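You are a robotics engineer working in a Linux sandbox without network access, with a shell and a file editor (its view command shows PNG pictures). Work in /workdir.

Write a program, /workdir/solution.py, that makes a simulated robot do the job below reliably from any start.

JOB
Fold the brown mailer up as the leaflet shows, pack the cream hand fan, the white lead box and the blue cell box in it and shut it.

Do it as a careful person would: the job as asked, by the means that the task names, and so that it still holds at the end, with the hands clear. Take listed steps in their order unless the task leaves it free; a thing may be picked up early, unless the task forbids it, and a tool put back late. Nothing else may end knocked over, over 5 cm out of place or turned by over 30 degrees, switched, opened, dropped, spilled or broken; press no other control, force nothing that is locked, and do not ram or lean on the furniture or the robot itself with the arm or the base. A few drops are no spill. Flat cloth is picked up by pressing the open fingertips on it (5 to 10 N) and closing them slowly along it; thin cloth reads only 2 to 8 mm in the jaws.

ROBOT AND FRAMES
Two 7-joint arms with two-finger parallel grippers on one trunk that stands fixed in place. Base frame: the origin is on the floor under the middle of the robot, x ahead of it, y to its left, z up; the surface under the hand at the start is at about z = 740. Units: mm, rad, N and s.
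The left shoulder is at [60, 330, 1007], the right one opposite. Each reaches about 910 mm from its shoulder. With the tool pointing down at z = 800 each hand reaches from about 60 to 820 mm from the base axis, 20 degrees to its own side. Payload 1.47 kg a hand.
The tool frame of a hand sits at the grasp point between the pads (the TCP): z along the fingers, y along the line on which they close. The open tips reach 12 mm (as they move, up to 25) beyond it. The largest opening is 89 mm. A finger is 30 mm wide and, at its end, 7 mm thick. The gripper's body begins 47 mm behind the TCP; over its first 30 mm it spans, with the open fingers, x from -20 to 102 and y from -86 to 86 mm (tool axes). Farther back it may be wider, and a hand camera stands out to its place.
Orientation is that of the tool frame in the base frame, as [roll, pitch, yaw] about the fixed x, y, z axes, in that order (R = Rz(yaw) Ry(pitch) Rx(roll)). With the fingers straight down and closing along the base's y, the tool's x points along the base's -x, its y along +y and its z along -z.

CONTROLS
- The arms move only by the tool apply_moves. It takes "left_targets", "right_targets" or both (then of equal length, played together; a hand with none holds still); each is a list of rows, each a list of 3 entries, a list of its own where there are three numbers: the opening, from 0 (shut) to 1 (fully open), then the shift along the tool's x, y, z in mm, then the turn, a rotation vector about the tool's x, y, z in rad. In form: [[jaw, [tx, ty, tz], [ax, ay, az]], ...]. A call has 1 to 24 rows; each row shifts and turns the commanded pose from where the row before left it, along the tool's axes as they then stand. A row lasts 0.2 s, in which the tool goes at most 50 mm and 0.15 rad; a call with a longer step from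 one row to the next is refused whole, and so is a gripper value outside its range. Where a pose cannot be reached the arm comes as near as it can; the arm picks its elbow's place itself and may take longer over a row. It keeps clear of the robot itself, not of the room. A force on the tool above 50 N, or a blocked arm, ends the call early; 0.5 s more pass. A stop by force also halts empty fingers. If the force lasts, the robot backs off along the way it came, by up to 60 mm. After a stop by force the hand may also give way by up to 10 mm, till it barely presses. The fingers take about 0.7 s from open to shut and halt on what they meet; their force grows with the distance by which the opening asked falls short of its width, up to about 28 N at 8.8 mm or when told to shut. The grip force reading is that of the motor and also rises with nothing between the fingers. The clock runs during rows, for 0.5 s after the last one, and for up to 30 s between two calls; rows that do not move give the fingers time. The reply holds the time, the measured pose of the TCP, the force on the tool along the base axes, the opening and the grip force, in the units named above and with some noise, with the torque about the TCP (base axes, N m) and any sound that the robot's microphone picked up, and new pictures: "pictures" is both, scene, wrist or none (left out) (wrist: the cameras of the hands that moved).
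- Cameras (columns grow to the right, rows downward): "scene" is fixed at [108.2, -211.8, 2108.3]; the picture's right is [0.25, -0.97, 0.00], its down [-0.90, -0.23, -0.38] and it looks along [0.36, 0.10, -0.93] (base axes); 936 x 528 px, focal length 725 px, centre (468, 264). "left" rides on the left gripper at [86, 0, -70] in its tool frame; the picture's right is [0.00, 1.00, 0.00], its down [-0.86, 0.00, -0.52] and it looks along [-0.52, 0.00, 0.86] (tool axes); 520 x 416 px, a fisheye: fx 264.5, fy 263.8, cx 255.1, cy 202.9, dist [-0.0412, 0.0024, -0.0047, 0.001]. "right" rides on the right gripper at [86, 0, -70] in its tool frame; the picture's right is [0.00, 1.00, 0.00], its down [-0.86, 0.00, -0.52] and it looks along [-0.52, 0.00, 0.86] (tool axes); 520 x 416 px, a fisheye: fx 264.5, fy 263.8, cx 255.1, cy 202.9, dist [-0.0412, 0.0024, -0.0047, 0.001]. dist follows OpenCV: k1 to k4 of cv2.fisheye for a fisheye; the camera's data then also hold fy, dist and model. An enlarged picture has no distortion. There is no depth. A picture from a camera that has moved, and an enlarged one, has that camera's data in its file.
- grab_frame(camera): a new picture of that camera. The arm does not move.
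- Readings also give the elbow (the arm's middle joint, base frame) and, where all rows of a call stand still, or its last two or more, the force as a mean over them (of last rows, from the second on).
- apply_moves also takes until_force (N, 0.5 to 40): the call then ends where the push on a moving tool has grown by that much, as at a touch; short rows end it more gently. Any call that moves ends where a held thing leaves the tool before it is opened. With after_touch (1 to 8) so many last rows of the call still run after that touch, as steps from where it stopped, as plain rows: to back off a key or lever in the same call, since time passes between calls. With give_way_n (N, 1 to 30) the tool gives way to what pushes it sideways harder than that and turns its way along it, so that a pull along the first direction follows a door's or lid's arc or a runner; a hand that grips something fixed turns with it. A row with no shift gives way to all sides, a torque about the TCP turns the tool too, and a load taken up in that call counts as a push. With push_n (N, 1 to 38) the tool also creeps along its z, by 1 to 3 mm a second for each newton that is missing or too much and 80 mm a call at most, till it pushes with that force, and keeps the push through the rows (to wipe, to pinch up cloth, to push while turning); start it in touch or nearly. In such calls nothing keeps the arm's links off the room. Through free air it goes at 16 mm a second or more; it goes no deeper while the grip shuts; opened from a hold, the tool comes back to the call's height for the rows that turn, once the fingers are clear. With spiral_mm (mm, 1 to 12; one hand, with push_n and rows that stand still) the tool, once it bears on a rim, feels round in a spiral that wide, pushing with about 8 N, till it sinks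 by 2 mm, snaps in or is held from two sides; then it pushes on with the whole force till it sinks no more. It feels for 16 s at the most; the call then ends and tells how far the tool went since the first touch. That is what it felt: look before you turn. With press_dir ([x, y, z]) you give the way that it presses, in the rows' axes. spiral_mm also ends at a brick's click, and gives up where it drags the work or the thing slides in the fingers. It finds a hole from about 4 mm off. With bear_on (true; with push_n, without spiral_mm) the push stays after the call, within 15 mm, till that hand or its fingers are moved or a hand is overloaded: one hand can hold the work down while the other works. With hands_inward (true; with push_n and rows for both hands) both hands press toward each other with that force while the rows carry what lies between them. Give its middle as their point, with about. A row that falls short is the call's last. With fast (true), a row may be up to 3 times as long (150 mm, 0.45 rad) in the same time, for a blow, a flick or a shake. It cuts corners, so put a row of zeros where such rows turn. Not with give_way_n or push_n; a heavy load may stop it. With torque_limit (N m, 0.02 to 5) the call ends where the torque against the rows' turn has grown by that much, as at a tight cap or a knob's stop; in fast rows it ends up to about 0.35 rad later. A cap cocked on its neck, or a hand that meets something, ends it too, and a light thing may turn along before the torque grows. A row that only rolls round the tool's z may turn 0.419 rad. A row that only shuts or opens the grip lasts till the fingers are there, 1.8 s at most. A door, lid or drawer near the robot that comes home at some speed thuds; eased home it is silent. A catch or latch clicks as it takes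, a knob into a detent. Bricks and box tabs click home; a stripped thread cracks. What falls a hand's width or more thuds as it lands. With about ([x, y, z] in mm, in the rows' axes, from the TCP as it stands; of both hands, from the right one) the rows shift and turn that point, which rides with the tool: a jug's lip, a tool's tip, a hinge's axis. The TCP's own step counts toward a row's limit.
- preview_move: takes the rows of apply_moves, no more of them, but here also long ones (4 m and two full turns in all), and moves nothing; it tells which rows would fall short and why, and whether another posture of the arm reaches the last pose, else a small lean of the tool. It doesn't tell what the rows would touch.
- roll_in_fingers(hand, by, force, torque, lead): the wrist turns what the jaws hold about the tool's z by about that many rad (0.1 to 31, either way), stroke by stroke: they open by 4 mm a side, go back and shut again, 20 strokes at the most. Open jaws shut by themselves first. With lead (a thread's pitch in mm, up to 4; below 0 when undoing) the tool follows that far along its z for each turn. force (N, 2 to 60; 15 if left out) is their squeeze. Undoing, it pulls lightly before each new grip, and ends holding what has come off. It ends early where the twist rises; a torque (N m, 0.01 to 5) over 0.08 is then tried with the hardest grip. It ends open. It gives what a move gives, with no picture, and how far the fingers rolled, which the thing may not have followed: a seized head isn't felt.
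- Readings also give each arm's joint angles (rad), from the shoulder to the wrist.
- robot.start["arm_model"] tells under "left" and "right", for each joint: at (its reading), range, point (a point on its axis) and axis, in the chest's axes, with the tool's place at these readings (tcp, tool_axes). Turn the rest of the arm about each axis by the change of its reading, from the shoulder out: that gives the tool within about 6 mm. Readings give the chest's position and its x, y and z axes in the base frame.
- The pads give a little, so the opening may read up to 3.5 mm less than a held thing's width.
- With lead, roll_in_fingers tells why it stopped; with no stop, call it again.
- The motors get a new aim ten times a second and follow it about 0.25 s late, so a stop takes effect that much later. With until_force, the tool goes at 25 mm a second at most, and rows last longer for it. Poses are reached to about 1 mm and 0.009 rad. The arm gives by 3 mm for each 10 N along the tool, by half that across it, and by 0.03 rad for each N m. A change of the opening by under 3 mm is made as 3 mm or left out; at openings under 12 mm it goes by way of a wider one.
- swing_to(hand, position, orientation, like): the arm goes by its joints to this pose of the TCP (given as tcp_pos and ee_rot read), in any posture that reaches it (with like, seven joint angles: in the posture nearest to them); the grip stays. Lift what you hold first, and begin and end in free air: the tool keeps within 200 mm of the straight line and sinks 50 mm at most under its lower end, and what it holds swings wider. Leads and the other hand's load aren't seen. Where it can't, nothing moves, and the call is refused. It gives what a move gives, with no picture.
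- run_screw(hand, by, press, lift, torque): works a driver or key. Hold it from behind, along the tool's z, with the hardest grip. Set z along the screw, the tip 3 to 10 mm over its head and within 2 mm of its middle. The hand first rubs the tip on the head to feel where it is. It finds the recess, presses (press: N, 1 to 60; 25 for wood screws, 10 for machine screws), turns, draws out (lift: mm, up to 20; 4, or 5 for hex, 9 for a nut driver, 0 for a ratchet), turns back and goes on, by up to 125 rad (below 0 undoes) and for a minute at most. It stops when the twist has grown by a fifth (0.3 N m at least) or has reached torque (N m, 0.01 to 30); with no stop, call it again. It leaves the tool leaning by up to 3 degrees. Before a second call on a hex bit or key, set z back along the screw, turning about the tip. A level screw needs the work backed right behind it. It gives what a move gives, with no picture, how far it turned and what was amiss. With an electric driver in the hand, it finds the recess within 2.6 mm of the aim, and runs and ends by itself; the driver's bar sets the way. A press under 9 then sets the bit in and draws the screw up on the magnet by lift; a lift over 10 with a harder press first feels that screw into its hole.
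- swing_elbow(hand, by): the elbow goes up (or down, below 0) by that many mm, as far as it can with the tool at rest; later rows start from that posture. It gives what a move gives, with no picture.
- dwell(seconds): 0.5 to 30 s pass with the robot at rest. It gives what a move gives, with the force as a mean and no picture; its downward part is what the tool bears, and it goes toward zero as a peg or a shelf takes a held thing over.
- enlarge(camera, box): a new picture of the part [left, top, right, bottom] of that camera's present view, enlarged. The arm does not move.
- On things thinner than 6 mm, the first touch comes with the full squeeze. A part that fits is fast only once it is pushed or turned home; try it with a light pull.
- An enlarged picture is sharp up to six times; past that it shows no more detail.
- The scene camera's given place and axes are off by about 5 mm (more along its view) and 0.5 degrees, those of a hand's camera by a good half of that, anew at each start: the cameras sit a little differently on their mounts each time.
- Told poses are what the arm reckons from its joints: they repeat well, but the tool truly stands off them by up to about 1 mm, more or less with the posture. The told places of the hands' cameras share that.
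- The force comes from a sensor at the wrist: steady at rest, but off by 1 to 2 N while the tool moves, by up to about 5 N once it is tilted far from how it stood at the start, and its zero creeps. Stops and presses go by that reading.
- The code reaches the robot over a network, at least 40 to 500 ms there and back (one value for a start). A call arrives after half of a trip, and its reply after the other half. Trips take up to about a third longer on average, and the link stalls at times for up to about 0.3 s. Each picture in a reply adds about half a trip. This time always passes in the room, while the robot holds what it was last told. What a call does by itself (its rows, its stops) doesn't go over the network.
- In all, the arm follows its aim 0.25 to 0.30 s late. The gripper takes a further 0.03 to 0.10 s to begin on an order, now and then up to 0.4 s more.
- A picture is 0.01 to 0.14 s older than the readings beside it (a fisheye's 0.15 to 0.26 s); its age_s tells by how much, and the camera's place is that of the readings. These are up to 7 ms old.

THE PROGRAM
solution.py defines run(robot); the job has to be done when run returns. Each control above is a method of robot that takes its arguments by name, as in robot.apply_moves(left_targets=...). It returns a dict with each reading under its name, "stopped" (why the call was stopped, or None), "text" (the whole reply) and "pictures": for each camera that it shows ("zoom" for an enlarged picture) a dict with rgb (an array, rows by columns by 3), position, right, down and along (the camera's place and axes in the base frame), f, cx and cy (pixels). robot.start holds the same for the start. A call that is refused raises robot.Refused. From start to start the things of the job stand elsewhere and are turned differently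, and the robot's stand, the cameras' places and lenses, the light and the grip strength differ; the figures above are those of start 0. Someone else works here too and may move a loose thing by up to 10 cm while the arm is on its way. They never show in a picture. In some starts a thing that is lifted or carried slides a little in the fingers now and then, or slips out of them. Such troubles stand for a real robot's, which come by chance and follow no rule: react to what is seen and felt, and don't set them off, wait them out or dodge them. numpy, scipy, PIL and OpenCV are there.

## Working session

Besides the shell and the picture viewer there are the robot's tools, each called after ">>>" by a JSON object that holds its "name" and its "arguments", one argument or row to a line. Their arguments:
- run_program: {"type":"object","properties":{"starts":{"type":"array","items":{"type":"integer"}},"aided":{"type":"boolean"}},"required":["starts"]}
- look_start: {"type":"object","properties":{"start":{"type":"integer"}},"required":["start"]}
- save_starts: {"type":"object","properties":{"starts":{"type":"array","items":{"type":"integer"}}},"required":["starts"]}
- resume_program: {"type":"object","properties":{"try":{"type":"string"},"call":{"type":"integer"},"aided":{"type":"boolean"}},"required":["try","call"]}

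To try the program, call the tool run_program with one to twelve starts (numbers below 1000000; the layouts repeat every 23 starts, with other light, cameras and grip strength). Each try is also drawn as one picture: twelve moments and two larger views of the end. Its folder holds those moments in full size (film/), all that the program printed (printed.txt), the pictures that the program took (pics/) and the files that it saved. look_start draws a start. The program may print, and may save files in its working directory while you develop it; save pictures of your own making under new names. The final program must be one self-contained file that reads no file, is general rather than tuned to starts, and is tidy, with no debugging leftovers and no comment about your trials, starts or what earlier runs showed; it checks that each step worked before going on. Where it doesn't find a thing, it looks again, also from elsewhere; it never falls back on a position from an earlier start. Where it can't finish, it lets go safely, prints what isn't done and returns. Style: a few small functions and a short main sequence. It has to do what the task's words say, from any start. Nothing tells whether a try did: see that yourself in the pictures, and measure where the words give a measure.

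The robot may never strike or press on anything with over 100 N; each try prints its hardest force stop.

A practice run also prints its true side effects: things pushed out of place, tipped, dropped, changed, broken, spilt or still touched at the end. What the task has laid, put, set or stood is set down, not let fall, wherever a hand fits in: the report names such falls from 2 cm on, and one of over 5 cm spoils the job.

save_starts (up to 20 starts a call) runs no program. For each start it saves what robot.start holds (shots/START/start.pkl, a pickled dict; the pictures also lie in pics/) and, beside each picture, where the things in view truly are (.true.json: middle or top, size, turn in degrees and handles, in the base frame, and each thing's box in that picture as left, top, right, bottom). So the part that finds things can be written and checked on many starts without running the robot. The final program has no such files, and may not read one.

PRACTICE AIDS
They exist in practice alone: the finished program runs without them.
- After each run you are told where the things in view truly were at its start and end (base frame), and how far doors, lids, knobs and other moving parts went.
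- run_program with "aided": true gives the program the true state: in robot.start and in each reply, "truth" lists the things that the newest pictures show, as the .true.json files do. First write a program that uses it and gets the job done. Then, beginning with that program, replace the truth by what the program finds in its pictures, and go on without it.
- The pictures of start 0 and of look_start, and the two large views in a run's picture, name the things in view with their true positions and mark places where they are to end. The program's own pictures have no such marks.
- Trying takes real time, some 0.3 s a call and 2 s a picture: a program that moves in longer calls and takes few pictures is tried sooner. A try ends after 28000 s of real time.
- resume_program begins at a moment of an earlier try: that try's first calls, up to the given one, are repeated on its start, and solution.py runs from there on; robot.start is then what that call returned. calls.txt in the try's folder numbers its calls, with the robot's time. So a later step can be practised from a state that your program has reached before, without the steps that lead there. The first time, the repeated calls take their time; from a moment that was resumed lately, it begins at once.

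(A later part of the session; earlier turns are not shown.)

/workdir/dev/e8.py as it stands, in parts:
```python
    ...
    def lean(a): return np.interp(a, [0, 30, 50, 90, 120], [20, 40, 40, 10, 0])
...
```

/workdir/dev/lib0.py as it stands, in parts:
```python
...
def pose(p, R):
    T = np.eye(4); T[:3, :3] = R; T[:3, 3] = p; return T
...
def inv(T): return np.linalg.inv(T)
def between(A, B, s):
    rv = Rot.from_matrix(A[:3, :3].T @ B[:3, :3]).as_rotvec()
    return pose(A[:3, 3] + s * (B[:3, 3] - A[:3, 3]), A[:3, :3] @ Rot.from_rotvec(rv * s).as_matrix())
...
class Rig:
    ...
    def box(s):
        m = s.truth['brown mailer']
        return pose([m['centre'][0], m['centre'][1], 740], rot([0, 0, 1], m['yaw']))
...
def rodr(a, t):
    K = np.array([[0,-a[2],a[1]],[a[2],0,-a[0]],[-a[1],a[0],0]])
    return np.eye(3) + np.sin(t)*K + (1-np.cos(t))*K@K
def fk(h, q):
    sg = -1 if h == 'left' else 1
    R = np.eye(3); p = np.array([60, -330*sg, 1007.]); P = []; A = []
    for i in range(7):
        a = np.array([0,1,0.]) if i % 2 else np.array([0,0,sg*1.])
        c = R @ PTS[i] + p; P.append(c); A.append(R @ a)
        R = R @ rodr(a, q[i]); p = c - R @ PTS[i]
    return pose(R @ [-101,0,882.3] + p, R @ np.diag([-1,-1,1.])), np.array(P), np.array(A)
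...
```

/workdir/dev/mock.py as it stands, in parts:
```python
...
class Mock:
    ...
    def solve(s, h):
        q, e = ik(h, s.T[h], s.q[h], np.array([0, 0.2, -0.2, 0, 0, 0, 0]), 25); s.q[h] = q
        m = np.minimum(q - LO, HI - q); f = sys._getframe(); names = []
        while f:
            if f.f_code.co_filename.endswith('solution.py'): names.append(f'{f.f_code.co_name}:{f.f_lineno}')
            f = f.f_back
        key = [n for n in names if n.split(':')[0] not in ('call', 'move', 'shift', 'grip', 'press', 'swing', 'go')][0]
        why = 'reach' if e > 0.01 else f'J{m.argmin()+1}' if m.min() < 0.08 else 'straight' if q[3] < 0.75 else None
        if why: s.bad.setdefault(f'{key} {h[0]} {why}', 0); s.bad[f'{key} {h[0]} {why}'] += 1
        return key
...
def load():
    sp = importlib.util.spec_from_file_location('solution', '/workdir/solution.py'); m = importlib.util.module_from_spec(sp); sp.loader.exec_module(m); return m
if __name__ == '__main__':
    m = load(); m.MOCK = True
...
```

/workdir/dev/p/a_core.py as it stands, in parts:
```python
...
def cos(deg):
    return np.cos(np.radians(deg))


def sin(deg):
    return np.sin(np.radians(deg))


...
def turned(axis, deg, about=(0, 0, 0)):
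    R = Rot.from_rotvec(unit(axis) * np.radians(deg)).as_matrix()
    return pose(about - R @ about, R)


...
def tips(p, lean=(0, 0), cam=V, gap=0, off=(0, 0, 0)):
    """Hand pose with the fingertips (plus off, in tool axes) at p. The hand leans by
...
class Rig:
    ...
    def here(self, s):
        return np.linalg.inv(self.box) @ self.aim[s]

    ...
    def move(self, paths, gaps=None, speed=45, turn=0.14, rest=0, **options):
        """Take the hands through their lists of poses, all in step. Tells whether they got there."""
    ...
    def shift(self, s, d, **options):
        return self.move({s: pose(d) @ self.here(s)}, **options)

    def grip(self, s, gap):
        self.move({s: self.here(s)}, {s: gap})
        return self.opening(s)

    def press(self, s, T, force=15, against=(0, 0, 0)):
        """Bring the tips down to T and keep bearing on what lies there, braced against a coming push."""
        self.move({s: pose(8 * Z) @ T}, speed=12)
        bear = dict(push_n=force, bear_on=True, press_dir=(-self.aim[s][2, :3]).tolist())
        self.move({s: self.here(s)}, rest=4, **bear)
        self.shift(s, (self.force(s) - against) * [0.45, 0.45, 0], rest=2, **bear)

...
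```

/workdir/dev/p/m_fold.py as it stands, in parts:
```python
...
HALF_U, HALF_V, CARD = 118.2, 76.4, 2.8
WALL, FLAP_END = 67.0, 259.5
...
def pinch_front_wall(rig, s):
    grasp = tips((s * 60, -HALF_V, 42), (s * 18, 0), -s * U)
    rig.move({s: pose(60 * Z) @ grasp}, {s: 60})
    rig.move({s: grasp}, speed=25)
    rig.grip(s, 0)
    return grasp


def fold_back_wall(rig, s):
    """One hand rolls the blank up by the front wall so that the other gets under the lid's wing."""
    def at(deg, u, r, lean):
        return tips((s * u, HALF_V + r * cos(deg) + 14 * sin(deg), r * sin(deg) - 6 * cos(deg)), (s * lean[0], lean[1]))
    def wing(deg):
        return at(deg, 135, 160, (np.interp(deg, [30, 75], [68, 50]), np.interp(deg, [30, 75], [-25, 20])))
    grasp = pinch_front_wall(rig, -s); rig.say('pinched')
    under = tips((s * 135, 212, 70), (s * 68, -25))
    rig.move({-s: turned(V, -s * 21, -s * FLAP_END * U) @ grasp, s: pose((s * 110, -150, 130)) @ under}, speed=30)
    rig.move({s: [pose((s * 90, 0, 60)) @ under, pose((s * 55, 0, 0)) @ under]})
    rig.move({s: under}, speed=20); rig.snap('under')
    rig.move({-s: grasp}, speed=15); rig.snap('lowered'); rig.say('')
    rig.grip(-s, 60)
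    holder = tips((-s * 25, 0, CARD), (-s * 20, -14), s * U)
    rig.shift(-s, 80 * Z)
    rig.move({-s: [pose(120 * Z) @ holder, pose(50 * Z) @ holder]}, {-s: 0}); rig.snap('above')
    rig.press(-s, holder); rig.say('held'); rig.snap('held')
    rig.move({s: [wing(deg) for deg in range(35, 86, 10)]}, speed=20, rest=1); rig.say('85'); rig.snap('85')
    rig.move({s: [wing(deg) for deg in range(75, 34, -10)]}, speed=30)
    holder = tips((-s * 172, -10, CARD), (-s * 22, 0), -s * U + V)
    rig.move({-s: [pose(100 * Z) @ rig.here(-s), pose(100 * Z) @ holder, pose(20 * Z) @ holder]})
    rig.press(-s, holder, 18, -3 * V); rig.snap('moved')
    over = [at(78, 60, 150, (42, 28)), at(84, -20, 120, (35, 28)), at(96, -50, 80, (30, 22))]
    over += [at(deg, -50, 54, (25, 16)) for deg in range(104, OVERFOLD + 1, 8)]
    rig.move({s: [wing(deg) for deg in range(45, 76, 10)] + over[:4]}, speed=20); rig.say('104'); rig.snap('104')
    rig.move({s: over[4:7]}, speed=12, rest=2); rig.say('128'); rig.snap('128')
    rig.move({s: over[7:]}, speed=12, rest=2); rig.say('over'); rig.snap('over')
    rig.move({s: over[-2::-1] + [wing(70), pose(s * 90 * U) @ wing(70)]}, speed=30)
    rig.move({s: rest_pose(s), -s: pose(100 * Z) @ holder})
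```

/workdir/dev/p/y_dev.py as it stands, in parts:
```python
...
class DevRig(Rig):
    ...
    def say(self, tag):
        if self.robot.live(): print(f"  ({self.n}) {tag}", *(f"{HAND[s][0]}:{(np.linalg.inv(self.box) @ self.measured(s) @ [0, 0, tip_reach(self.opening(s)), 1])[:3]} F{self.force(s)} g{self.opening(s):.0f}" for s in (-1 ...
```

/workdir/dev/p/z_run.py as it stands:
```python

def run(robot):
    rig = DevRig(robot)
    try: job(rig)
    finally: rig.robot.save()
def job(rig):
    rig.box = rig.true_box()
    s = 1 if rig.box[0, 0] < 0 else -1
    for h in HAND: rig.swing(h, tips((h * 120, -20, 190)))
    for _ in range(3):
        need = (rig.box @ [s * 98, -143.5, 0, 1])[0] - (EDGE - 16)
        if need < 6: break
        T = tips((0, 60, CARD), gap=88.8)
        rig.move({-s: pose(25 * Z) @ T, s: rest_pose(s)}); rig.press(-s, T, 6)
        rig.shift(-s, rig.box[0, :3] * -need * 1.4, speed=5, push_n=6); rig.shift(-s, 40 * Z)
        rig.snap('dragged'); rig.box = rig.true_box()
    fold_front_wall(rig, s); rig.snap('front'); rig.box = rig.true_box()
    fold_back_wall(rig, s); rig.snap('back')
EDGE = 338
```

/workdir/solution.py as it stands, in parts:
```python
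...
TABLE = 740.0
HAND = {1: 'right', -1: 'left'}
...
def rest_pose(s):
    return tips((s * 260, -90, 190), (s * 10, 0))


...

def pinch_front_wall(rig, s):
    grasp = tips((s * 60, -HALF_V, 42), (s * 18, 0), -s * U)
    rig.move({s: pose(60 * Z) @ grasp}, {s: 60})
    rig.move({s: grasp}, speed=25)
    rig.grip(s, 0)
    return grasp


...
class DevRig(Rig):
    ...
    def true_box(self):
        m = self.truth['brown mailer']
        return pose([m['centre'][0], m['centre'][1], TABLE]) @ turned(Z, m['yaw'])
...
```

View /workdir/dev/sheet.png

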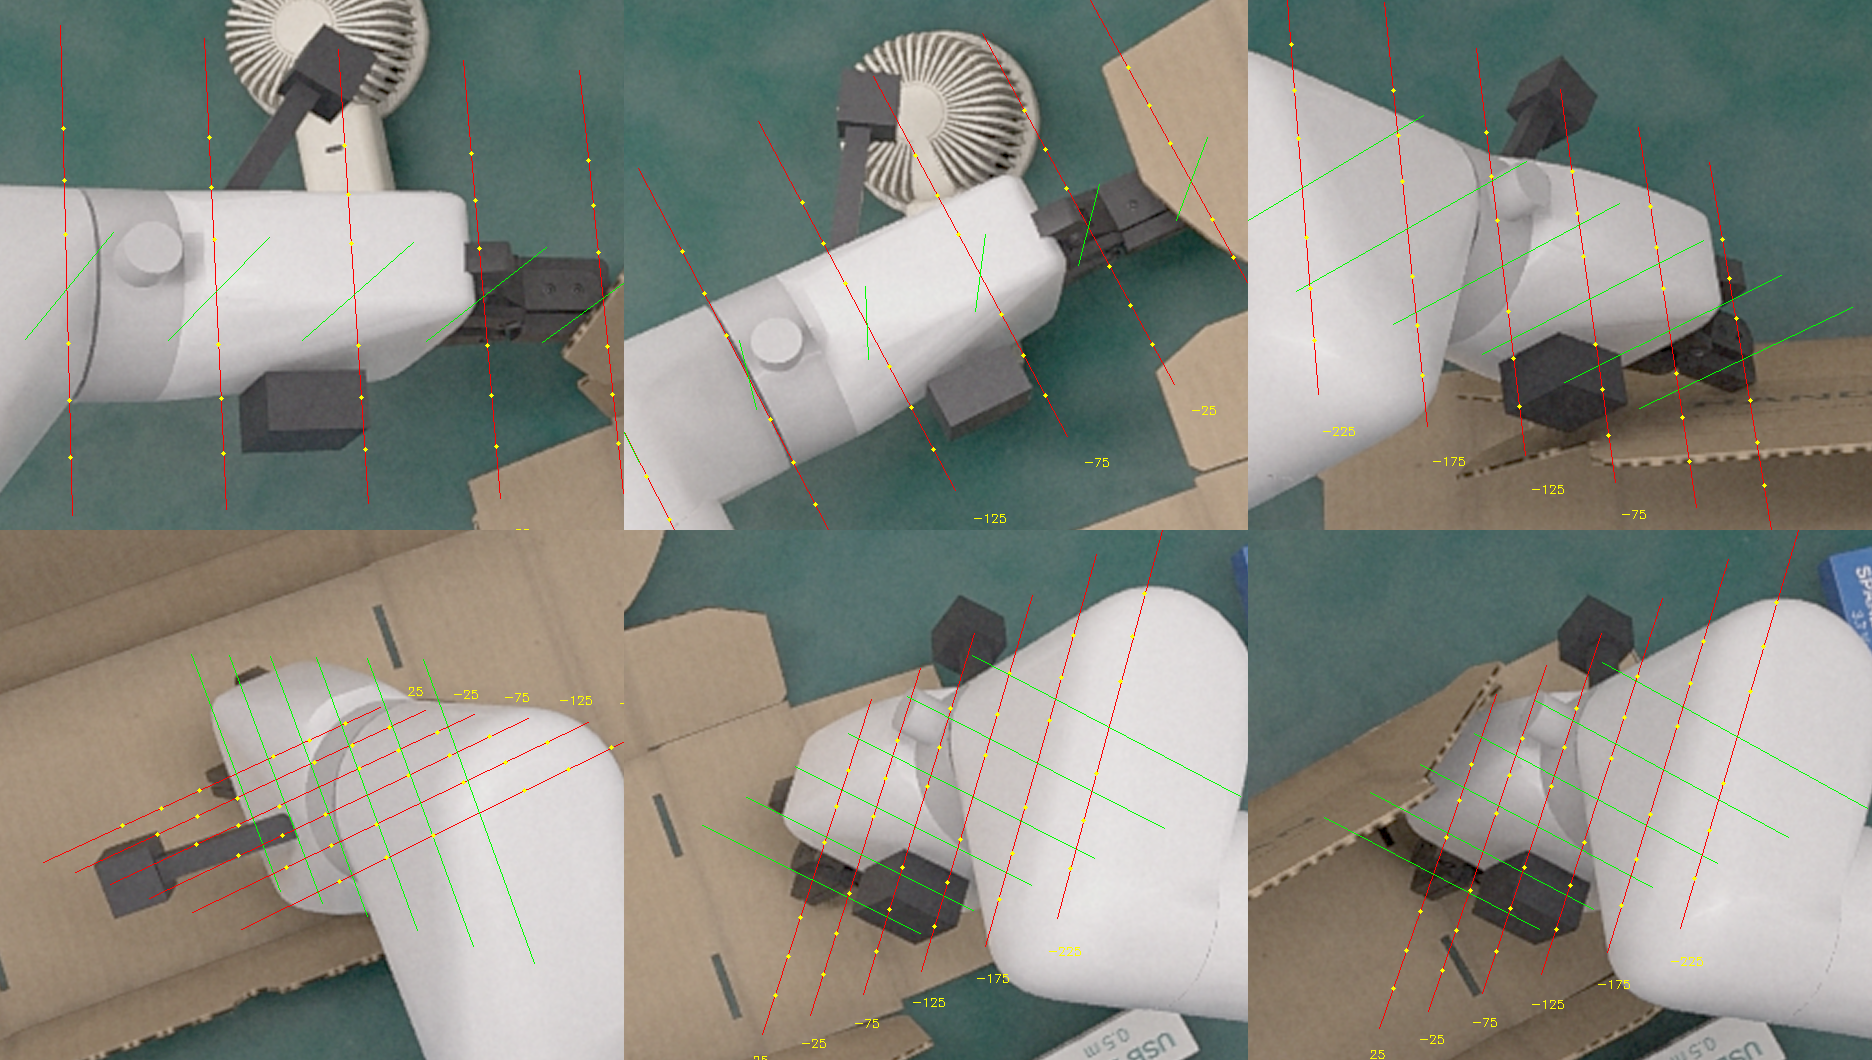

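```bash
cd /workdir; pip list 2>/dev/null | tail -n +3 | awk '{print $1}' | tr '\n' ' '; which gcc cc g++; cat > dev/minisim.py <<'E'
"""frictionless quasi-static stand-in: tells which part of which hand meets which panel"""
import numpy as np, cv2
from scipy.spatial.transform import Rotation as Rot
from lib0 import fk, rodr
def mirror(P): return [(-u, v) for u, v in P]
def rect(a, b, c, d): return [(a, c), (b, c), (b, d), (a, d)]
PAN = {'base': (None, None, None, rect(-118.2, 118.2, -76.4, 76.4), 1),
       'fw': ('base', (0, -76.4), (-1, 0), rect(-115.1, 115.1, -143.5, -76.4), 230),
       'bw': ('base', (0, 76.4), (1, 0), rect(-115.1, 115.1, 76.4, 144.9), 230),
       'lid': ('bw', (0, 144.9), (1, 0), rect(-107.5, 107.5, 144.9, 294), 215),
       'tuck': ('lid', (0, 294), (1, 0), [(-102, 294), (102, 294), (102, 334), (96, 349), (80, 356), (-80, 356), (-96, 349), (-102, 334)], 204)}
for s, n in ((-1, 'l'), (1, 'r')):
    m = lambda P: [(s * u, v) for u, v in P]
    PAN[n + 'fe'] = ('fw', (s * 115.1, 0), (0, -s), m([(115.1, -78), (186, -79), (186, -124), (162, -138), (115.1, -141)]), 63)
    PAN[n + 'be'] = ('bw', (s * 115.1, 0), (0, -s), m([(115.1, 78), (186, 79), (186, 124), (162, 138), (115.1, 141)]), 63)
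    PAN[n + 'ow'] = ('base', (s * 118.2, 0), (0, -s), m(rect(118.2, 186.2, -76.4, 76.4)), 152)
    PAN[n + 'wt'] = (n + 'ow', (s * 186.2, 0), (0, -s), m(rect(186.2, 193.1, -73, 73)), 146)
    PAN[n + 'iw'] = (n + 'wt', (s * 193.1, 0), (0, -s), m([(193.1, -73), (259.5, -70), (262, -55), (262, 55), (259.5, 70), (193.1, 73)]), 146)
    PAN[n + 'lw'] = ('lid', (s * 107.5, 0), (0, -s), m([(107.5, 147), (122, 152), (138, 165), (153, 186), (165, 210), (165, 266), (107.5, 287)]), 140)
NAMES = list(PAN)
def sample(P):
    P = np.array(P, np.float32); out = []
    for a, b in zip(P, np.roll(P, -1, 0)): out += list(np.linspace(a, b, int(np.linalg.norm(b - a) / 3) + 2)[:-1])
    lo, hi = P.min(0), P.max(0)
    out += [(u, v) for u in np.arange(lo[0] + 3, hi[0], 4) for v in np.arange(lo[1] + 3, hi[1], 4) if cv2.pointPolygonTest(P, (float(u), float(v)), True) > 1.5]
    return np.c_[np.array(out), np.full(len(out), 1.4)]
PTS = {n: sample(p[3]) for n, p in PAN.items()}
def chain(n): return [] if n == 'base' else chain(PAN[n][0]) + [NAMES.index(n)]
CH = {n: chain(n) for n in NAMES}
def frames(B, th):
    F = {'base': B}; H = {}
    for i, n in enumerate(NAMES[1:], 1):
        p, c, a = PAN[n][:3]; c = np.array([*c, 1.4]); a = np.array([*a, 0.]); R = rodr(a, th[i])
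        T = np.eye(4); T[:3, :3] = R; T[:3, 3] = c - R @ c; F[n] = F[p] @ T
        H[i] = (F[p][:3, :3] @ c + F[p][:3, 3], F[p][:3, :3] @ a)
    return F, H
def bar(a, b, hx, hy, r=0, x=(1, 0, 0)):
    a, b = np.array(a, float), np.array(b, float); L = np.linalg.norm(b - a); z = (b - a) / L
    x = np.array(x, float); x = x - z * (x @ z); x /= np.linalg.norm(x)
    return (a + b) / 2, np.column_stack([x, np.cross(z, x), z]), np.array([hx, hy, L / 2]), r
def parts(h, T, g, q):
    zt = np.sqrt(55**2 - (g / 2 - 8.9)**2) - 29.8; P = {}
    for s, n in ((1, '+'), (-1, '-')):
        y = s * g / 2
        P['pad' + n] = bar((0, y + s * 3.25, zt - 2), (0, y + s * 3.25, zt - 36), 13.5, 1.25, 2)
        P['fing' + n] = bar((0, y + s * 7, zt - 30), (0, y + s * 7, zt - 46), 11, 4, 2)
        P['link' + n] = bar((0, y + s * 12, zt - 46), (0, y + s * 41, zt - 62), 10, 1, 7)
        P['knuck' + n] = bar((0, y + s * 41, zt - 62), (0, s * 35, -85), 10, 1, 7)
        P['inner' + n] = bar((0, y + s * 9, zt - 46), (0, s * 20, -65), 14, 2, 4)
    P['body'] = bar((0, 0, -52), (0, 0, -85), 18, 45, 5); P['body2'] = bar((0, 0, -90), (0, 0, -125), 25, 38, 10)
    P['block'] = bar((-43, 0, -76), (-43, 0, -112), 14, 16); P['cam'] = bar((88, 0, -64), (88, 0, -98), 17, 14)
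    P['stalk'] = bar((75, 0, -92), (35, 0, -130), 6, 6); P['knob'] = bar((0, -52, -142), (0, 52, -142), 0, 0, 12)
    P['flange'] = bar((0, 0, -150), (0, 0, -250), 0, 0, 41)
    out = {k: (T[:3, :3] @ c + T[:3, 3], T[:3, :3] @ R, e, r) for k, (c, R, e, r) in P.items()}
    if q is not None:
        J = fk(h, q)[1]; o = (0.3, 0.5, 0.8)
        out['wrist'] = bar(J[6], J[5], 0, 0, 50, o); out['fore'] = bar(J[5], J[3], 0, 0, 52, o); out['upper'] = bar(J[3], J[1], 0, 0, 62, o)
    return out
def sdf(part, X):
    c, R, e, r = part; L = (X - c) @ R; Q = np.abs(L) - e; O = np.maximum(Q, 0); d = np.linalg.norm(O, axis=1)
    return d + np.minimum(Q.max(1), 0) - r, L, Q, O
def normal(part, L, Q, O):
    n = O * np.sign(L) if O.any() else np.eye(3)[Q.argmax()] * np.sign(L)
    return part[1] @ n / np.linalg.norm(n)
def surface(part):
    c, R, e, r = part
    if e[0] == 0: return c + np.outer(np.linspace(-1, 1, 9), R[:, 2] * e[2]), r
    return c + (np.array([[i, j, k] for i in (-1, 0, 1) for j in (-1, 0, 1) for k in (-1, 0, 1)]) * e) @ R.T, r
class Sim:
    def __init__(s, B, things):
        s.B = B.copy(); s.th = np.zeros(len(NAMES)); s.top = np.zeros(len(NAMES)); s.low = s.top.copy(); s.things = things; s.rep = {}; s.held = None
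        s.My = np.array([PAN[n][4] for n in NAMES]) * 1.25; s.lock = {}
    def rest(s):
        d = np.degrees; return np.radians(np.maximum(0.56 * d(s.top) - 5, 0) + np.minimum(0.56 * d(s.low) + 5, 0))
    def note(s, key, what, val):
        r = s.rep.setdefault(key, {}); r[what] = max(r.get(what, -99), val)
    def step(s, key, hands, skip=()):
        allp = [(h[0] + '.' + k, p) for h, P in hands.items() for k, p in P.items() if (h, k[:3]) not in skip]
        C = np.array([p[0] for _, p in allp]); RR = np.array([np.linalg.norm(p[2]) + p[3] for _, p in allp])
        F, H = frames(s.B, s.th); near = []
        for n in NAMES:
            X = PTS[n] @ F[n][:3, :3].T + F[n][:3, 3]; lo, hi = X.min(0), X.max(0)
            for j in np.nonzero(np.linalg.norm(np.maximum(0, np.maximum(lo - C, C - hi)), axis=1) < RR + 10)[0]:
                d = sdf(allp[j][1], X)[0]
                if d.min() < 10: near.append((n, j, PTS[n][d < d.min() + 9]))
        for it in range(6):
            rest = s.rest(); k = s.My / np.maximum(np.radians(14), np.maximum(s.top - rest, rest - s.low))
            for i, a in s.lock.items(): rest[i], k[i] = a, 1e5
            g = -np.clip(k * (s.th - rest), -s.My - (k > 9e4) * 1e5, s.My + (k > 9e4) * 1e5); A = np.diag(k + 1); F, H = frames(s.B, s.th); hits = []
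            def push(n, x, nr, pen):
                J = np.zeros(len(NAMES))
                for i in CH[n]: a, w = H[i][1], x - H[i][0]; J[i] = nr[0] * (a[1] * w[2] - a[2] * w[1]) + nr[1] * (a[2] * w[0] - a[0] * w[2]) + nr[2] * (a[0] * w[1] - a[1] * w[0])
                g[:] += 4 * pen * J; A[:] += 4 * np.outer(J, J)
            for n, j, P in near:
                X = P @ F[n][:3, :3].T + F[n][:3, 3]; d, L, Q, O = sdf(allp[j][1], X); i = d.argmin(); hits.append((n, j, 1.4 - d[i]))
                if d[i] < 1.4: push(n, X[i], normal(allp[j][1], L[i], Q[i], O[i]), 1.4 - d[i])
            for n in NAMES[1:]:
                X = np.c_[PAN[n][3], np.full(len(PAN[n][3]), 1.4)] @ F[n][:3, :3].T + F[n][:3, 3]; i = X[:, 2].argmin()
                if X[i, 2] < 741.2 and n[1:] not in ('fe', 'be'): push(n, X[i], np.array([0, 0, 1.]), 741.2 - X[i, 2])
            dth = np.clip(np.linalg.solve(A, g), -0.06, 0.06); s.th += dth
            if np.abs(dth).max() < 2e-3: break
        s.top = np.maximum(s.top, s.th); s.low = np.minimum(s.low, s.th)
        for n, j, pen in hits:
            if pen > -5: s.note(key, allp[j][0].rstrip('+-') + '>' + n, pen)
        for name, p in allp:
            X, r = surface(p); pen = 740 + r - X[:, 2].min()
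            if pen > -4 and not key.startswith('fold_front'): s.note(key, name.rstrip('+-') + '>TABLE', pen)
            for tn, t in s.things.items():
                if np.linalg.norm(t[0] - p[0]) < 450:
                    pen = r - sdf(t, X)[0].min()
                    if pen > -6: s.note(key, name.rstrip('+-') + '>' + tn, pen)
        for a, p in hands['left'].items():
            X, r = surface(p)
            for b, o in hands['right'].items():
                if np.linalg.norm(p[0] - o[0]) < np.linalg.norm(p[2]) + p[3] + np.linalg.norm(o[2]) + o[3] + 20:
                    pen = r - sdf(o, X)[0].min()
                    if pen > -20: s.note(key, f'L.{a.rstrip("+-")}>R.{b.rstrip("+-")}', pen)
    def angles(s): return ' '.join(f'{n}={np.degrees(a):.0f}' for n, a in zip(NAMES, s.th) if abs(a) > 0.03)
E
cat > dev/msim.py <<'E'
"""msim.py START 'python statements' [preset angles]: plays them on the stand-in"""
import sys, io, contextlib, time; sys.path.insert(0, '/workdir/dev')
from mock import *; import minisim as ms
from lib0 import between, gap as dist
def play(n, code, preset='', verbose=True, move=None):
    m = load(); m.MOCK = True; m.EDGE = 9999; r = Mock(n); rig = m.DevRig(r); rig.box = rig.true_box()
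    if move is not None: rig.box = m.pose(move) @ rig.box
    things = {}
    for x in r.start['truth']:
        if x['name'] in ('cream hand fan', 'white lead box', 'blue cell box'):
            things[x['name'].split()[-2].upper()] = (np.array(x['centre'], float), Rot.from_euler('z', x['yaw'], degrees=True).as_matrix(), np.array(x['size']) / 2., 0)
    sim = ms.Sim(rig.box, things); out = sys.stdout; st = dict(i=0, T=dict(r.T), g=dict(r.gap), hold=None, on=False)
    for kv in preset.split():
        k, v = kv.split('='); i = ms.NAMES.index(k.rstrip('!')); sim.th[i] = np.radians(float(v)); sim.top[i] = np.radians((float(v) + 5) / 0.56)
        if k.endswith('!'): sim.lock[i] = sim.th[i]
    def flush():
        for key, T, g, q in r.log[st['i']:]:
            k = int(max(max(dist(st['T'][h], T[h])[0] / 4, dist(st['T'][h], T[h])[1] / 0.03, abs(st['g'][h] - g[h]) / 6 if abs(st['g'][h] - g[h]) else 0) for h in T)) + 1
            for j in range(1, k + 1):
                Tj = {h: between(st['T'][h], T[h], j / k) for h in T}; gj = {h: st['g'][h] + (g[h] - st['g'][h]) * j / k for h in T}
                if st['hold']:
                    h, D = st['hold']; sim.B = Tj[h] @ D
                    if gj[h] > 10: st['hold'] = None; sim.lock.pop(1, None)
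                elif not np.allclose(sim.B, B0): sim.B = between(sim.B, B0, 0.3)
                sim.step(key, {h: ms.parts(h, Tj[h], gj[h], q[h]) for h in T}, skip=[(st['hold'][0], 'pad')] if st['hold'] else ())
            for h in T:
                if 'pinch_front' in key and st['g'][h] > 20 and g[h] < 5: st['hold'] = (h, np.linalg.inv(T[h]) @ sim.B); sim.lock[1] = np.pi / 2
            st['T'], st['g'] = T, g
        st['i'] = len(r.log)
        for key, rep in sim.rep.items():
            rep = {k: v for k, v in rep.items() if verbose or v > -1}
            if rep: print('  ', key, ' '.join(f'{k}:{v:.1f}' for k, v in sorted(rep.items(), key=lambda x: -x[1])[:7]), file=out)
        sim.rep = {}
    def snap(tag='', *a, **k): flush(); print(f'[{tag}]', sim.angles(), file=out)
    def swing(s, T, old=rig.swing): flush(); old(s, T); st['T'], st['g'] = dict(r.T), dict(r.gap)
    B0 = rig.box.copy(); rig.snap = snap; rig.say = lambda t: None; rig.swing = swing; rig.true_box = lambda: B0
    s = 1 if rig.box[0, 0] < 0 else -1
    env = dict(vars(m), rig=rig, s=s, sim=sim, ms=ms)
    exec(compile('for h in HAND: rig.swing(h, rest_pose(h))\n' + code, 'solution.py', 'exec'), env); snap('end')
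    print(f'start {n} s={s} {r.t:.0f}s', r.bad)
if __name__ == '__main__':
    for n in sys.argv[1].split(','): play(int(n), sys.argv[2], sys.argv[3] if len(sys.argv) > 3 else '')
E
sed -i "s/not in ('call', 'move'/not in ('f', 'call', 'move'/" dev/mock.py
python3 -c "
import json;print([ (x['name'],x['size'],x['yaw']) for v in json.load(open('shots/5/pics/000_scene.true.json')).values() if isinstance(v,list) for x in v if 'size' in x][:6])"; time python3 dev/msim.py 5 'fold_back_wall(rig, s)' 'fw=74'
```

```text
[('brown mailer', [236.0, 153.0, 3.0], -69.0), ('cream hand fan', [92.0, 189.0, 42.0], -78.0), ('brown mailer inside', [192.0, 126.0], -69.0), ('white lead box', [74.0, 30.0, 20.0], 117.0), ('blue cell box', [74.0, 22.0, 22.0], -169.0)]
   pinch_front_wall:163 r.pad>fw:1.5 r.fing>fw:0.5
   fold_back_wall:175 r.fing>fw:0.4
   fold_back_wall:176 l.knuck>HAND:27.9 l.link>HAND:27.2 l.pad>HAND:13.2 l.fing>HAND:10.5 l.inner>HAND:5.6 r.fing>fw:0.4
   fold_back_wall:177 l.link>HAND:26.6 l.knuck>HAND:26.1 l.fing>HAND:10.5 l.pad>HAND:9.5 l.inner>HAND:5.6 r.fing>fw:0.4
[under] fw=90
   fold_back_wall:178 l.link>HAND:26.6 l.knuck>HAND:26.1 l.inner>HAND:2.9 r.fing>fw:0.4 l.pad>llw:0.2 l.fing>HAND:-1.0
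[lowered] fw=90
   fold_back_wall:179 l.link>HAND:26.6 l.knuck>HAND:26.1 l.inner>HAND:2.9 r.pad>fw:0.2 r.fing>fw:-0.8 l.fing>HAND:-1.0
   fold_back_wall:181 l.link>HAND:26.6 l.knuck>HAND:26.1 l.inner>HAND:2.9 l.fing>HAND:-1.0
   fold_back_wall:182 l.link>HAND:26.6 l.knuck>HAND:26.1 l.inner>HAND:2.9 l.fing>HAND:-1.0
[above] fw=74
   fold_back_wall:183 l.link>HAND:26.6 l.knuck>HAND:26.1 l.inner>HAND:2.9 l.fing>HAND:-1.0 r.pad>base:-2.8
[held] fw=74
   fold_back_wall:184 l.knuck>HAND:26.9 l.link>HAND:26.8 l.inner>HAND:-0.1 l.fing>HAND:-1.8 r.pad>base:-2.8
[85] fw=74
   fold_back_wall:185 l.link>HAND:11.7 l.knuck>HAND:11.1 r.pad>base:-2.8
   fold_back_wall:187 l.link>HAND:11.7 l.knuck>HAND:11.1
   fold_back_wall:188 l.link>HAND:11.7 l.knuck>HAND:11.1 r.pad>row:-3.5 r.pad>rwt:-3.5
[moved] fw=74
   fold_back_wall:191 l.link>HAND:8.0 l.knuck>HAND:7.4 r.pad>row:-3.5 r.pad>rwt:-3.5
[104] fw=74
   fold_back_wall:192 r.pad>row:-3.5 r.pad>rwt:-3.5
[128] fw=74
   fold_back_wall:193 r.pad>row:-3.5 r.pad>rwt:-3.5
[over] fw=74
   fold_back_wall:194 r.pad>row:-3.5 r.pad>rwt:-3.5
   fold_back_wall:195 r.pad>row:-4.8 r.pad>rwt:-4.8
[end] fw=74
start 5 s=-1 57s {}which: no gcc in (/usr/local/sbin:/usr/local/bin:/usr/sbin:/usr/bin:/sbin:/bin)
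which: no cc in (/usr/local/sbin:/usr/local/bin:/usr/sbin:/usr/bin:/sbin:/bin)
which: no g++ in (/usr/local/sbin:/usr/local/bin:/usr/sbin:/usr/bin:/sbin:/bin)

real	0m12.058s
user	0m11.486s
sys	0m0.130s
```

```bash
cd /workdir; sed -n 172,178p solution.py; python3 dev/msim.py 5 'under = tips((s * 135, 212, 70), (s * 68, -25)); print(under); rig.swing(s, under); rig.shift(s, Z); print(sim.things, rig.aim[s]); P=ms.parts("left", rig.aim[s], 0, None); print({k:v[0] for k,v in P.items()})' 'fw=74'
```

```text
        return at(deg, 135, 160, (np.interp(deg, [30, 75], [68, 50]), np.interp(deg, [30, 75], [-25, 20])))
    grasp = pinch_front_wall(rig, -s); rig.say('pinched')
    under = tips((s * 135, 212, 70), (s * 68, -25))
    rig.move({-s: turned(V, -s * 21, -s * FLAP_END * U) @ grasp, s: pose((s * 110, -150, 130)) @ under}, speed=30)
    rig.move({s: [pose((s * 90, 0, 60)) @ under, pose((s * 55, 0, 0)) @ under]})
    rig.move({s: under}, speed=20); rig.snap('under')
    rig.move({-s: grasp}, speed=15); rig.snap('lowered'); rig.say('')
[[  -0.2    0.4    0.9 -157.4]
 [   1.     0.     0.2  207.8]
 [   0.1    0.9   -0.4   79. ]
 [   0.     0.     0.     1. ]]
{'HAND': (array([646., 377., 761.]), array([[ 0.2,  1. ,  0. ],
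       [-1. ,  0.2, -0. ],
       [-0. ,  0. ,  1. ]]), array([46. , 94.5, 21. ]), 0), 'LEAD': (array([ 451., -251.,  750.]), array([[-0.5, -0.9,  0. ],
       [ 0.9, -0.5,  0. ],
       [ 0. ,  0. ,  1. ]]), array([37., 15., 10.]), 0), 'CELL': (array([ 658., -346.,  751.]), array([[-1. ,  0.2,  0. ],
       [-0.2, -1. , -0. ],
       [-0. ,  0. ,  1. ]]), array([37., 11., 11.]), 0)} [[  0.9   0.1   0.5 651.6]
 [  0.5  -0.3  -0.8 273.4]
 [  0.1   0.9  -0.4 820. ]
 [  0.    0.    0.    1. ]]
{'pad+': array([654.7, 267.9, 821. ]), 'fing+': array([645.9, 281.6, 831.5]), 'link+': array([640.7, 287.5, 855.5]), 'knuck+': array([626.8, 308.5, 877.9]), 'inner+': array([632.4, 302.5, 849.4]), 'pad-': array([653.8, 270.2, 815. ]), 'fing-': array([644.1, 286.5, 818.5]), 'link-': array([633.6, 306. , 806.4]), 'knuck-': array([616.6, 335.1, 807.4]), 'inner-': array([628.5, 312.7, 822.6]), 'body': array([618.2, 327.6, 845.3]), 'body2': array([599.1, 358.4, 859.7]), 'block': array([568.6, 326.1, 851.9]), 'cam': array([688. , 381.6, 855.6]), 'stalk': array([644.9, 388.8, 864.5]), 'knob': array([582.3, 385.7, 872.4]), 'flange': array([554. , 431.6, 893.8])}
   <module>:2 l.link>HAND:27.6 l.knuck>HAND:27.1 l.inner>HAND:2.4 l.fing>HAND:-1.0
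[end] fw=74
start 5 s=-1 13s {}
```

```bash
cd /workdir; sed -i "s/for h in HAND: rig.swing(h, rest_pose(h))\\\\n/for h in HAND: rig.swing(h, rest_pose(h)); rig.grip(h, 0)\\\\n/; s/x\['name'\].split()\[-2\].upper()/x['name'].split()[-2].upper().replace('HAND', 'FAN')/" dev/msim.py; time python3 dev/msim.py 5 'fold_back_wall(rig, s)' 'fw=74'
```

```text
   pinch_front_wall:163 r.pad>fw:1.5 r.fing>fw:0.5
   fold_back_wall:175 r.fing>fw:0.4
   fold_back_wall:176 r.fing>fw:0.4 l.knuck>FAN:-4.3 l.link>FAN:-4.4
   fold_back_wall:177 r.fing>fw:0.4 l.knuck>FAN:-4.3 l.link>FAN:-4.4
[under] fw=90
   fold_back_wall:178 l.pad>llw:2.7 r.fing>fw:0.4 l.fing>llw:-3.7
[lowered] fw=90
   fold_back_wall:179 r.pad>fw:0.2 r.fing>fw:-0.8
[above] fw=74
   fold_back_wall:183 r.pad>base:-2.8
[held] fw=74
   fold_back_wall:184 r.pad>base:-2.8
[85] fw=74
   fold_back_wall:185 r.pad>base:-2.8
   fold_back_wall:188 r.pad>row:-3.5 r.pad>rwt:-3.5
[moved] fw=74
   fold_back_wall:191 r.pad>row:-3.5 r.pad>rwt:-3.5
[104] fw=74
   fold_back_wall:192 r.pad>row:-3.5 r.pad>rwt:-3.5
[128] fw=74
   fold_back_wall:193 r.pad>row:-3.5 r.pad>rwt:-3.5
[over] fw=74
   fold_back_wall:194 r.pad>row:-3.5 r.pad>rwt:-3.5
   fold_back_wall:195 r.pad>row:-4.8 r.pad>rwt:-4.8
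[end] fw=74
start 5 s=-1 59s {}
real	0m9.426s
user	0m9.535s
sys	0m0.072s
```

```bash
cd /workdir; sed -i 's|dist(st\[.T.\]\[h\], T\[h\])\[1\] / 0.03|dist(st["T"][h], T[h])[1] / (0.006 if st["hold"] and st["hold"][0] == h else 0.03)|' dev/msim.py
python3 - <<'E'
p='dev/p/m_fold.py'; s=open(p).read()
i=s.index("def fold_back_wall")
s=s[:i]+'''def fold_back_wall(rig, s):
    """One hand rolls the blank up by the front wall so that the other gets under the lid's wing."""
    def at(deg, u, r, lean):
        return tips((s * u, HALF_V + r * cos(deg) + 14 * sin(deg), r * sin(deg) - 6 * cos(deg)), (s * lean[0], lean[1]))
    def wing(deg):
        return at(deg, 122, 155, (np.interp(deg, [35, 95], [68, 50]), np.interp(deg, [35, 95], [-25, 30])))
    grasp = pinch_front_wall(rig, -s); rig.say('pinched')
    under = tips((s * 125, 212, 70), (s * 68, -25))
    rig.move({-s: turned(V, -s * 21, -s * FLAP_END * U) @ grasp, s: pose((s * 110, -150, 130)) @ under}, speed=30)
    rig.move({s: [pose((s * 90, 0, 60)) @ under, pose((s * 60, 0, 6)) @ under]})
    rig.move({s: under}, speed=20); rig.snap('under')
    rig.move({-s: grasp}, speed=15); rig.snap('lowered'); rig.say('')
    rig.grip(-s, 60)
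    holder = tips((-s * 25, -5, CARD), (-s * 20, -14), s * U)
    rig.shift(-s, 80 * Z)
    rig.move({-s: [pose(120 * Z) @ holder, pose(50 * Z) @ holder]}, {-s: 0})
    rig.press(-s, holder); rig.say('held'); rig.snap('held')
    rig.move({s: [wing(deg) for deg in range(35, 96, 10)]}, speed=20, rest=1); rig.say('95'); rig.snap('95')
    rig.move({s: [wing(deg) for deg in range(85, 34, -10)]}, speed=30)
    holder = tips((-s * 176, -10, CARD), (-s * 25, 0), -s * U + V * 0.6)
    rig.move({-s: [pose(100 * Z) @ rig.here(-s), pose((-s * 20, 0, 100)) @ holder, pose(20 * Z) @ holder]})
    rig.press(-s, holder, 20, -3 * V); rig.snap('moved')
    over = [at(97, 40, 120, (38, 32)), at(100, -30, 80, (30, 26))]
    over += [at(deg, -40, 54, (22, np.interp(deg, [104, 140], [22, 0]))) for deg in range(106, 171, 8)]
    rig.move({s: [wing(deg) for deg in range(45, 96, 10)]}, speed=20); rig.say('95'); rig.snap('95')
    rig.move({s: over[:3]}, speed=20); rig.say('106'); rig.snap('106')
    rig.move({s: over[3:7]}, speed=12, rest=2); rig.say('138'); rig.snap('138')
    rig.move({s: over[7:]}, speed=12, rest=2); rig.say('over'); rig.snap('over')
    rig.move({s: over[-2:1:-2] + [at(85, -40, 80, (22, 30)), at(70, 0, 200, (22, 30))]}, speed=30); rig.snap('off')
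    rig.move({s: [tips((s * 250, 170, 220), (s * 22, 20)), rest_pose(s)], -s: pose((-s * 30, 0, 100)) @ holder})
'''
open(p,'w').write(s)
E
dev/rp 023 20; python3 dev/msim.py 5 'fold_back_wall(rig, s)' 'fw=74' | grep -v "^   fold_back_wall:[0-9]* r.pad>[a-z]*:-[0-9. ]*\(r.pad>rwt.*\)\?$"
```

```text
REPLAY = ('023_start5', 20)
   pinch_front_wall:163 r.pad>fw:1.5 r.fing>fw:0.5
   fold_back_wall:175 r.fing>fw:0.4
   fold_back_wall:176 r.fing>fw:0.4 l.pad>liw:-4.0
   fold_back_wall:177 r.fing>fw:0.4
[under] fw=90
   fold_back_wall:178 l.fing>llw:1.1 l.pad>llw:1.1 l.link>llw:0.9 r.fing>fw:0.4 l.inner>llw:-2.3
[lowered] fw=90 bw=23 lid=8 llw=38
   fold_back_wall:179 l.link>llw:0.9 l.pad>llw:0.6 r.pad>fw:0.2 r.fing>fw:-0.8 l.fing>llw:-1.4 l.inner>llw:-2.7
   fold_back_wall:181 l.link>llw:0.9 l.pad>llw:0.6 l.fing>llw:-1.4 l.inner>llw:-2.7
   fold_back_wall:182 l.link>llw:0.9 l.pad>llw:0.6 l.fing>llw:-1.4 l.inner>llw:-2.7
   fold_back_wall:183 l.link>llw:0.9 l.pad>llw:0.6 l.fing>llw:-1.4 r.pad>base:-2.6 l.inner>llw:-2.7
[held] fw=74 bw=23 lid=8 llw=38
   fold_back_wall:184 l.pad>llw:4.6 l.fing>llw:2.9 l.link>llw:1.3 l.inner>llw:-2.1 r.pad>base:-2.6
[95] fw=74 bw=17 llw=22
   fold_back_wall:188 r.pad>rwt:-2.0 r.pad>row:-2.8 r.pad>riw:-3.2
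[moved] fw=74 bw=17 llw=22
   fold_back_wall:191 r.pad>rwt:-2.1 r.pad>row:-2.8 r.pad>riw:-3.2
[95] fw=74 bw=17 llw=22
   fold_back_wall:192 r.pad>rwt:-2.1 r.pad>row:-2.8 r.pad>riw:-3.2
[106] fw=74 bw=17 llw=22
   fold_back_wall:193 r.pad>rwt:-2.1 r.pad>row:-2.8 r.pad>riw:-3.2
[138] fw=74 bw=17 llw=22
   fold_back_wall:194 r.pad>rwt:-2.1 r.pad>row:-2.8 r.pad>riw:-3.2
[over] fw=74 bw=17 llw=22
   fold_back_wall:195 r.pad>rwt:-2.1 r.pad>row:-2.8 r.pad>riw:-3.2
[off] fw=74 bw=17 llw=22
   fold_back_wall:196 r.pad>rwt:-3.5 r.pad>riw:-4.2 r.pad>row:-4.3
[end] fw=74 bw=17 llw=22
start 5 s=-1 62s {'fold_back_wall:195 l straight': 1}
```

```bash
cd /workdir; python3 - <<'E'
p='dev/p/m_fold.py'; s=open(p).read()
i=s.index("def fold_back_wall")
s=s[:i]+'''def behind_lid(s, deg, u, r, lean, cam=V):
    """Shut fingertips against the outside of the back wall or lid, which stand at deg."""
    back = np.interp(deg, [110, 165], [15, 6])
    return tips((s * u, HALF_V + r * cos(deg) + back * sin(deg), r * sin(deg) - back * cos(deg)), (s * lean[0], lean[1]), cam)


def raise_lid(rig, s):
    """One hand rolls the blank up by the front wall so that the other gets under the lid."""
    def at(deg):
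        return behind_lid(s, deg, 92, 150, (70, 0), cos(deg) * Z - sin(deg) * V)
    grasp = pinch_front_wall(rig, -s); rig.say('pinched')
    rig.move({-s: turned(V, -s * 21, -s * FLAP_END * U) @ grasp, s: pose((s * 150, -150, 130)) @ at(26)}, speed=30)
    rig.move({s: [pose((s * 130, 0, 80)) @ at(26), pose((s * 95, 0, 20)) @ at(26)]})
    rig.move({s: at(26)}, speed=20); rig.snap('under')
    rig.move({-s: grasp}, speed=15); rig.snap('lowered'); rig.say('')
    rig.grip(-s, 60)
    holder = tips((-s * 25, -5, CARD), (-s * 20, -14), s * U)
    rig.shift(-s, 80 * Z)
    rig.move({-s: [pose(120 * Z) @ holder, pose(50 * Z) @ holder]}, {-s: 0})
    rig.press(-s, holder); rig.say('held'); rig.snap('held')
    rig.move({s: [at(deg) for deg in range(35, 96, 10)]}, speed=20, rest=1); rig.say('95'); rig.snap('95')
    rig.move({s: [at(deg) for deg in range(85, 34, -10)] + [pose(s * 110 * U) @ at(35)]}, speed=30)
    rig.shift(-s, 110 * Z)


def crease_back_wall(rig, s):
    def wing(deg):
        return behind_lid(s, deg, np.interp(deg, [35, 65], [132, 90]), 155, (np.interp(deg, [35, 95], [68, 50]), np.interp(deg, [35, 95], [-15, 30])))
    holder = tips((-s * 170, -10, CARD), (-s * 25, 0), -s * U + V * 0.6)
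    rig.move({-s: [pose((-s * 20, 0, 100)) @ holder, pose(20 * Z) @ holder], s: pose((s * 70, 0, 15)) @ wing(30)})
    rig.press(-s, holder, 20, -3 * V); rig.snap('moved')
    over = [behind_lid(s, 97, 30, 120, (38, 32)), behind_lid(s, 100, -30, 80, (30, 26))]
    over += [behind_lid(s, deg, -40, 54, (22, np.interp(deg, [104, 140], [22, 0]))) for deg in range(106, 171, 8)]
    rig.move({s: [wing(30)] + [wing(deg) for deg in range(35, 96, 10)]}, speed=20); rig.say('95'); rig.snap('95')
    rig.move({s: over[:3]}, speed=20); rig.say('106'); rig.snap('106')
    rig.move({s: over[3:7]}, speed=12, rest=2); rig.say('138'); rig.snap('138')
    rig.move({s: over[7:]}, speed=12, rest=2); rig.say('over'); rig.snap('over')
    rig.move({s: over[-2:1:-2] + [behind_lid(s, 85, 0, 70, (25, 30)), behind_lid(s, 75, 200, 130, (35, 25))]}, speed=30); rig.snap('off')
    rig.move({s: [tips((s * 280, 80, 190), (s * 22, 10)), rest_pose(s)], -s: pose((-s * 30, 0, 100)) @ holder})
'''
open(p,'w').write(s)
p='dev/p/z_run.py'; s=open(p).read()
s=s.replace("fold_back_wall(rig, s); rig.snap('back')","raise_lid(rig, s); rig.snap('raised'); rig.box = rig.true_box()\n    crease_back_wall(rig, s); rig.snap('back'); rig.box = rig.true_box()")
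open(p,'w').write(s)
p='dev/msim.py'; s=open(p).read()
s=s.replace("rep = {k: v for k, v in rep.items() if verbose or v > -1}","rep = {k: v for k, v in rep.items() if not ('pad>' in k and (v < 0 or v < 1.8 and not verbose)) and (verbose or v > -1)}")
s=s.replace("sys.argv[3] if len(sys.argv) > 3 else '')","sys.argv[3] if len(sys.argv) > 3 else '', len(sys.argv) <= 4)")
open(p,'w').write(s)
E
dev/rp 023 20; python3 dev/msim.py 5 'raise_lid(rig, s); crease_back_wall(rig, s)' 'fw=74'; python3 dev/mock.py 0 1 8 13 15
```

```text
REPLAY = ('023_start5', 20)
   pinch_front_wall:163 r.pad>fw:1.5 r.fing>fw:0.5
   raise_lid:178 r.fing>fw:0.4
   raise_lid:179 r.fing>fw:0.4
   raise_lid:180 l.block>FAN:6.6 r.fing>fw:0.4 l.body2>FAN:-2.6 l.body>FAN:-5.6
[under] fw=90
   raise_lid:181 l.knuck>llw:9.4 l.link>llw:9.3 l.inner>llw:7.3 l.fing>llw:6.7 l.pad>llw:4.6 l.pad>lid:4.5 l.block>FAN:3.7
[lowered] fw=90 bw=25 lid=6 llw=26
   raise_lid:182 l.block>FAN:3.7 l.pad>llw:0.2 r.pad>fw:0.2 l.pad>lid:0.2 l.body>llw:0.1 r.fing>fw:-0.8 l.inner>llw:-0.8
   raise_lid:184 l.block>FAN:3.7 l.pad>llw:0.2 l.pad>lid:0.2 l.body>llw:0.1 l.inner>llw:-0.8 l.link>llw:-1.7 l.body2>FAN:-2.6
   raise_lid:185 l.block>FAN:3.7 l.pad>llw:0.2 l.pad>lid:0.2 l.body>llw:0.1 l.inner>llw:-0.8 l.link>llw:-1.7 l.body2>FAN:-2.6
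   raise_lid:186 l.block>FAN:3.7 l.pad>llw:0.2 l.pad>lid:0.2 l.body>llw:0.1 l.inner>llw:-0.8 l.link>llw:-1.7 l.body2>FAN:-2.6
[held] fw=74 bw=26 lid=5 llw=26
   raise_lid:187 l.pad>lid:0.4 l.pad>llw:0.4 l.body>llw:0.2 l.block>FAN:-0.2 l.inner>llw:-0.8 l.link>llw:-1.5 l.fing>llw:-3.3
[95] fw=74 bw=93 lid=5 llw=22
   raise_lid:188 l.link>llw:9.4 l.body>llw:8.3 l.inner>llw:6.7 l.pad>llw:4.5 l.pad>lid:4.5 l.fing>llw:3.9 l.knuck>llw:3.1
[moved] fw=74 bw=46 lid=-2 llw=22
   crease_back_wall:200 l.link>llw:9.0 l.inner>llw:7.3 l.fing>llw:7.2 l.pad>llw:4.6 l.pad>lid:4.6 l.knuck>llw:3.9 l.body>llw:3.0
[95] fw=74 bw=65 lid=11 llw=36
   crease_back_wall:201 l.wrist>tuck:21.6 l.body2>tuck:19.9 l.body>llw:19.5 l.flange>tuck:19.3 l.wrist>lid:18.5 l.body2>lid:9.8 l.flange>lid:9.4
[106] fw=74 bw=32 lid=42 tuck=-5 llw=48
   crease_back_wall:202 l.flange>tuck:17.1 l.wrist>tuck:13.4 l.wrist>lid:12.7 l.flange>lid:10.9 l.cam>lid:10.5 l.stalk>lid:6.6 l.body2>lid:-4.7
[138] fw=74 bw=40 lid=33 tuck=-4 llw=48
   crease_back_wall:203 l.cam>lid:4.7
[over] fw=74 bw=46 lid=35 tuck=-4 llw=48
   crease_back_wall:204 l.cam>lid:12.5 l.body2>llw:11.0 l.body>llw:10.9 l.link>llw:8.9 l.inner>llw:7.4 l.stalk>lid:6.2 l.cam>tuck:5.9
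[off] fw=74 bw=46 lid=35 tuck=-4 llw=48
[end] fw=74 bw=46 lid=35 tuck=-4 llw=48
start 5 s=-1 66s {'raise_lid:187 l J7': 15, 'raise_lid:188 l J7': 16, 'crease_back_wall:196 l J7': 1}
0 [495.0, -150.0] -64.0 82s 51 calls {'raise_lid:178 l J5': 3, 'raise_lid:187 l J7': 9, 'raise_lid:188 l J7': 8, 'crease_back_wall:201 l J1': 2, 'crease_back_wall:202 l J1': 6, 'crease_back_wall:203 l J1': 6, 'crease_back_wall:204 l J1': 6}
1 [350.0, 66.0] -97.0 82s 51 calls {'raise_lid:178 r J4': 8, 'raise_lid:178 r J7': 1, 'raise_lid:179 r J7': 6, 'raise_lid:180 r J7': 5, 'raise_lid:187 r J7': 15, 'raise_lid:188 r J7': 16, 'crease_back_wall:196 r J7': 2}
8 [519.0, -93.0] -119.0 82s 51 calls {'raise_lid:178 r J4': 4, 'raise_lid:179 r J6': 6, 'raise_lid:180 r J6': 4, 'raise_lid:187 r J6': 1, 'raise_lid:188 r J6': 4, 'crease_back_wall:196 r J6': 21, 'crease_back_wall:200 r J6': 1, 'crease_back_wall:201 r J6': 5, 'crease_back_wall:201 r J7': 3, 'crease_back_wall:201 r reach': 2, 'crease_back_wall:202 r J7': 6, 'crease_back_wall:203 r J7': 6, 'crease_back_wall:204 r J7': 6, 'crease_back_wall:204 r reach': 3, 'crease_back_wall:204 r J6': 6, 'crease_back_wall:205 r J7': 4}
13 [508.0, -63.0] -86.0 82s 51 calls {'raise_lid:179 l J2': 3, 'raise_lid:180 l J2': 5, 'raise_lid:187 l J2': 4, 'raise_lid:187 l J7': 4, 'raise_lid:188 l J7': 2, 'raise_lid:188 l J2': 6, 'crease_back_wall:196 l J2': 16, 'crease_back_wall:201 l J1': 4, 'crease_back_wall:202 l J1': 1, 'crease_back_wall:204 l J1': 5}
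15 [504.0, 82.0] -60.0 82s 51 calls {'raise_lid:178 l J4': 5, 'raise_lid:179 l J6': 5, 'raise_lid:180 l J6': 4, 'raise_lid:188 l J6': 4, 'crease_back_wall:196 l J6': 21, 'crease_back_wall:201 l J6': 2, 'crease_back_wall:201 l J7': 5, 'crease_back_wall:202 l J7': 6, 'crease_back_wall:203 l J7': 6, 'crease_back_wall:204 l J7': 14, 'crease_back_wall:204 l reach': 1, 'crease_back_wall:205 l J4': 7}
```

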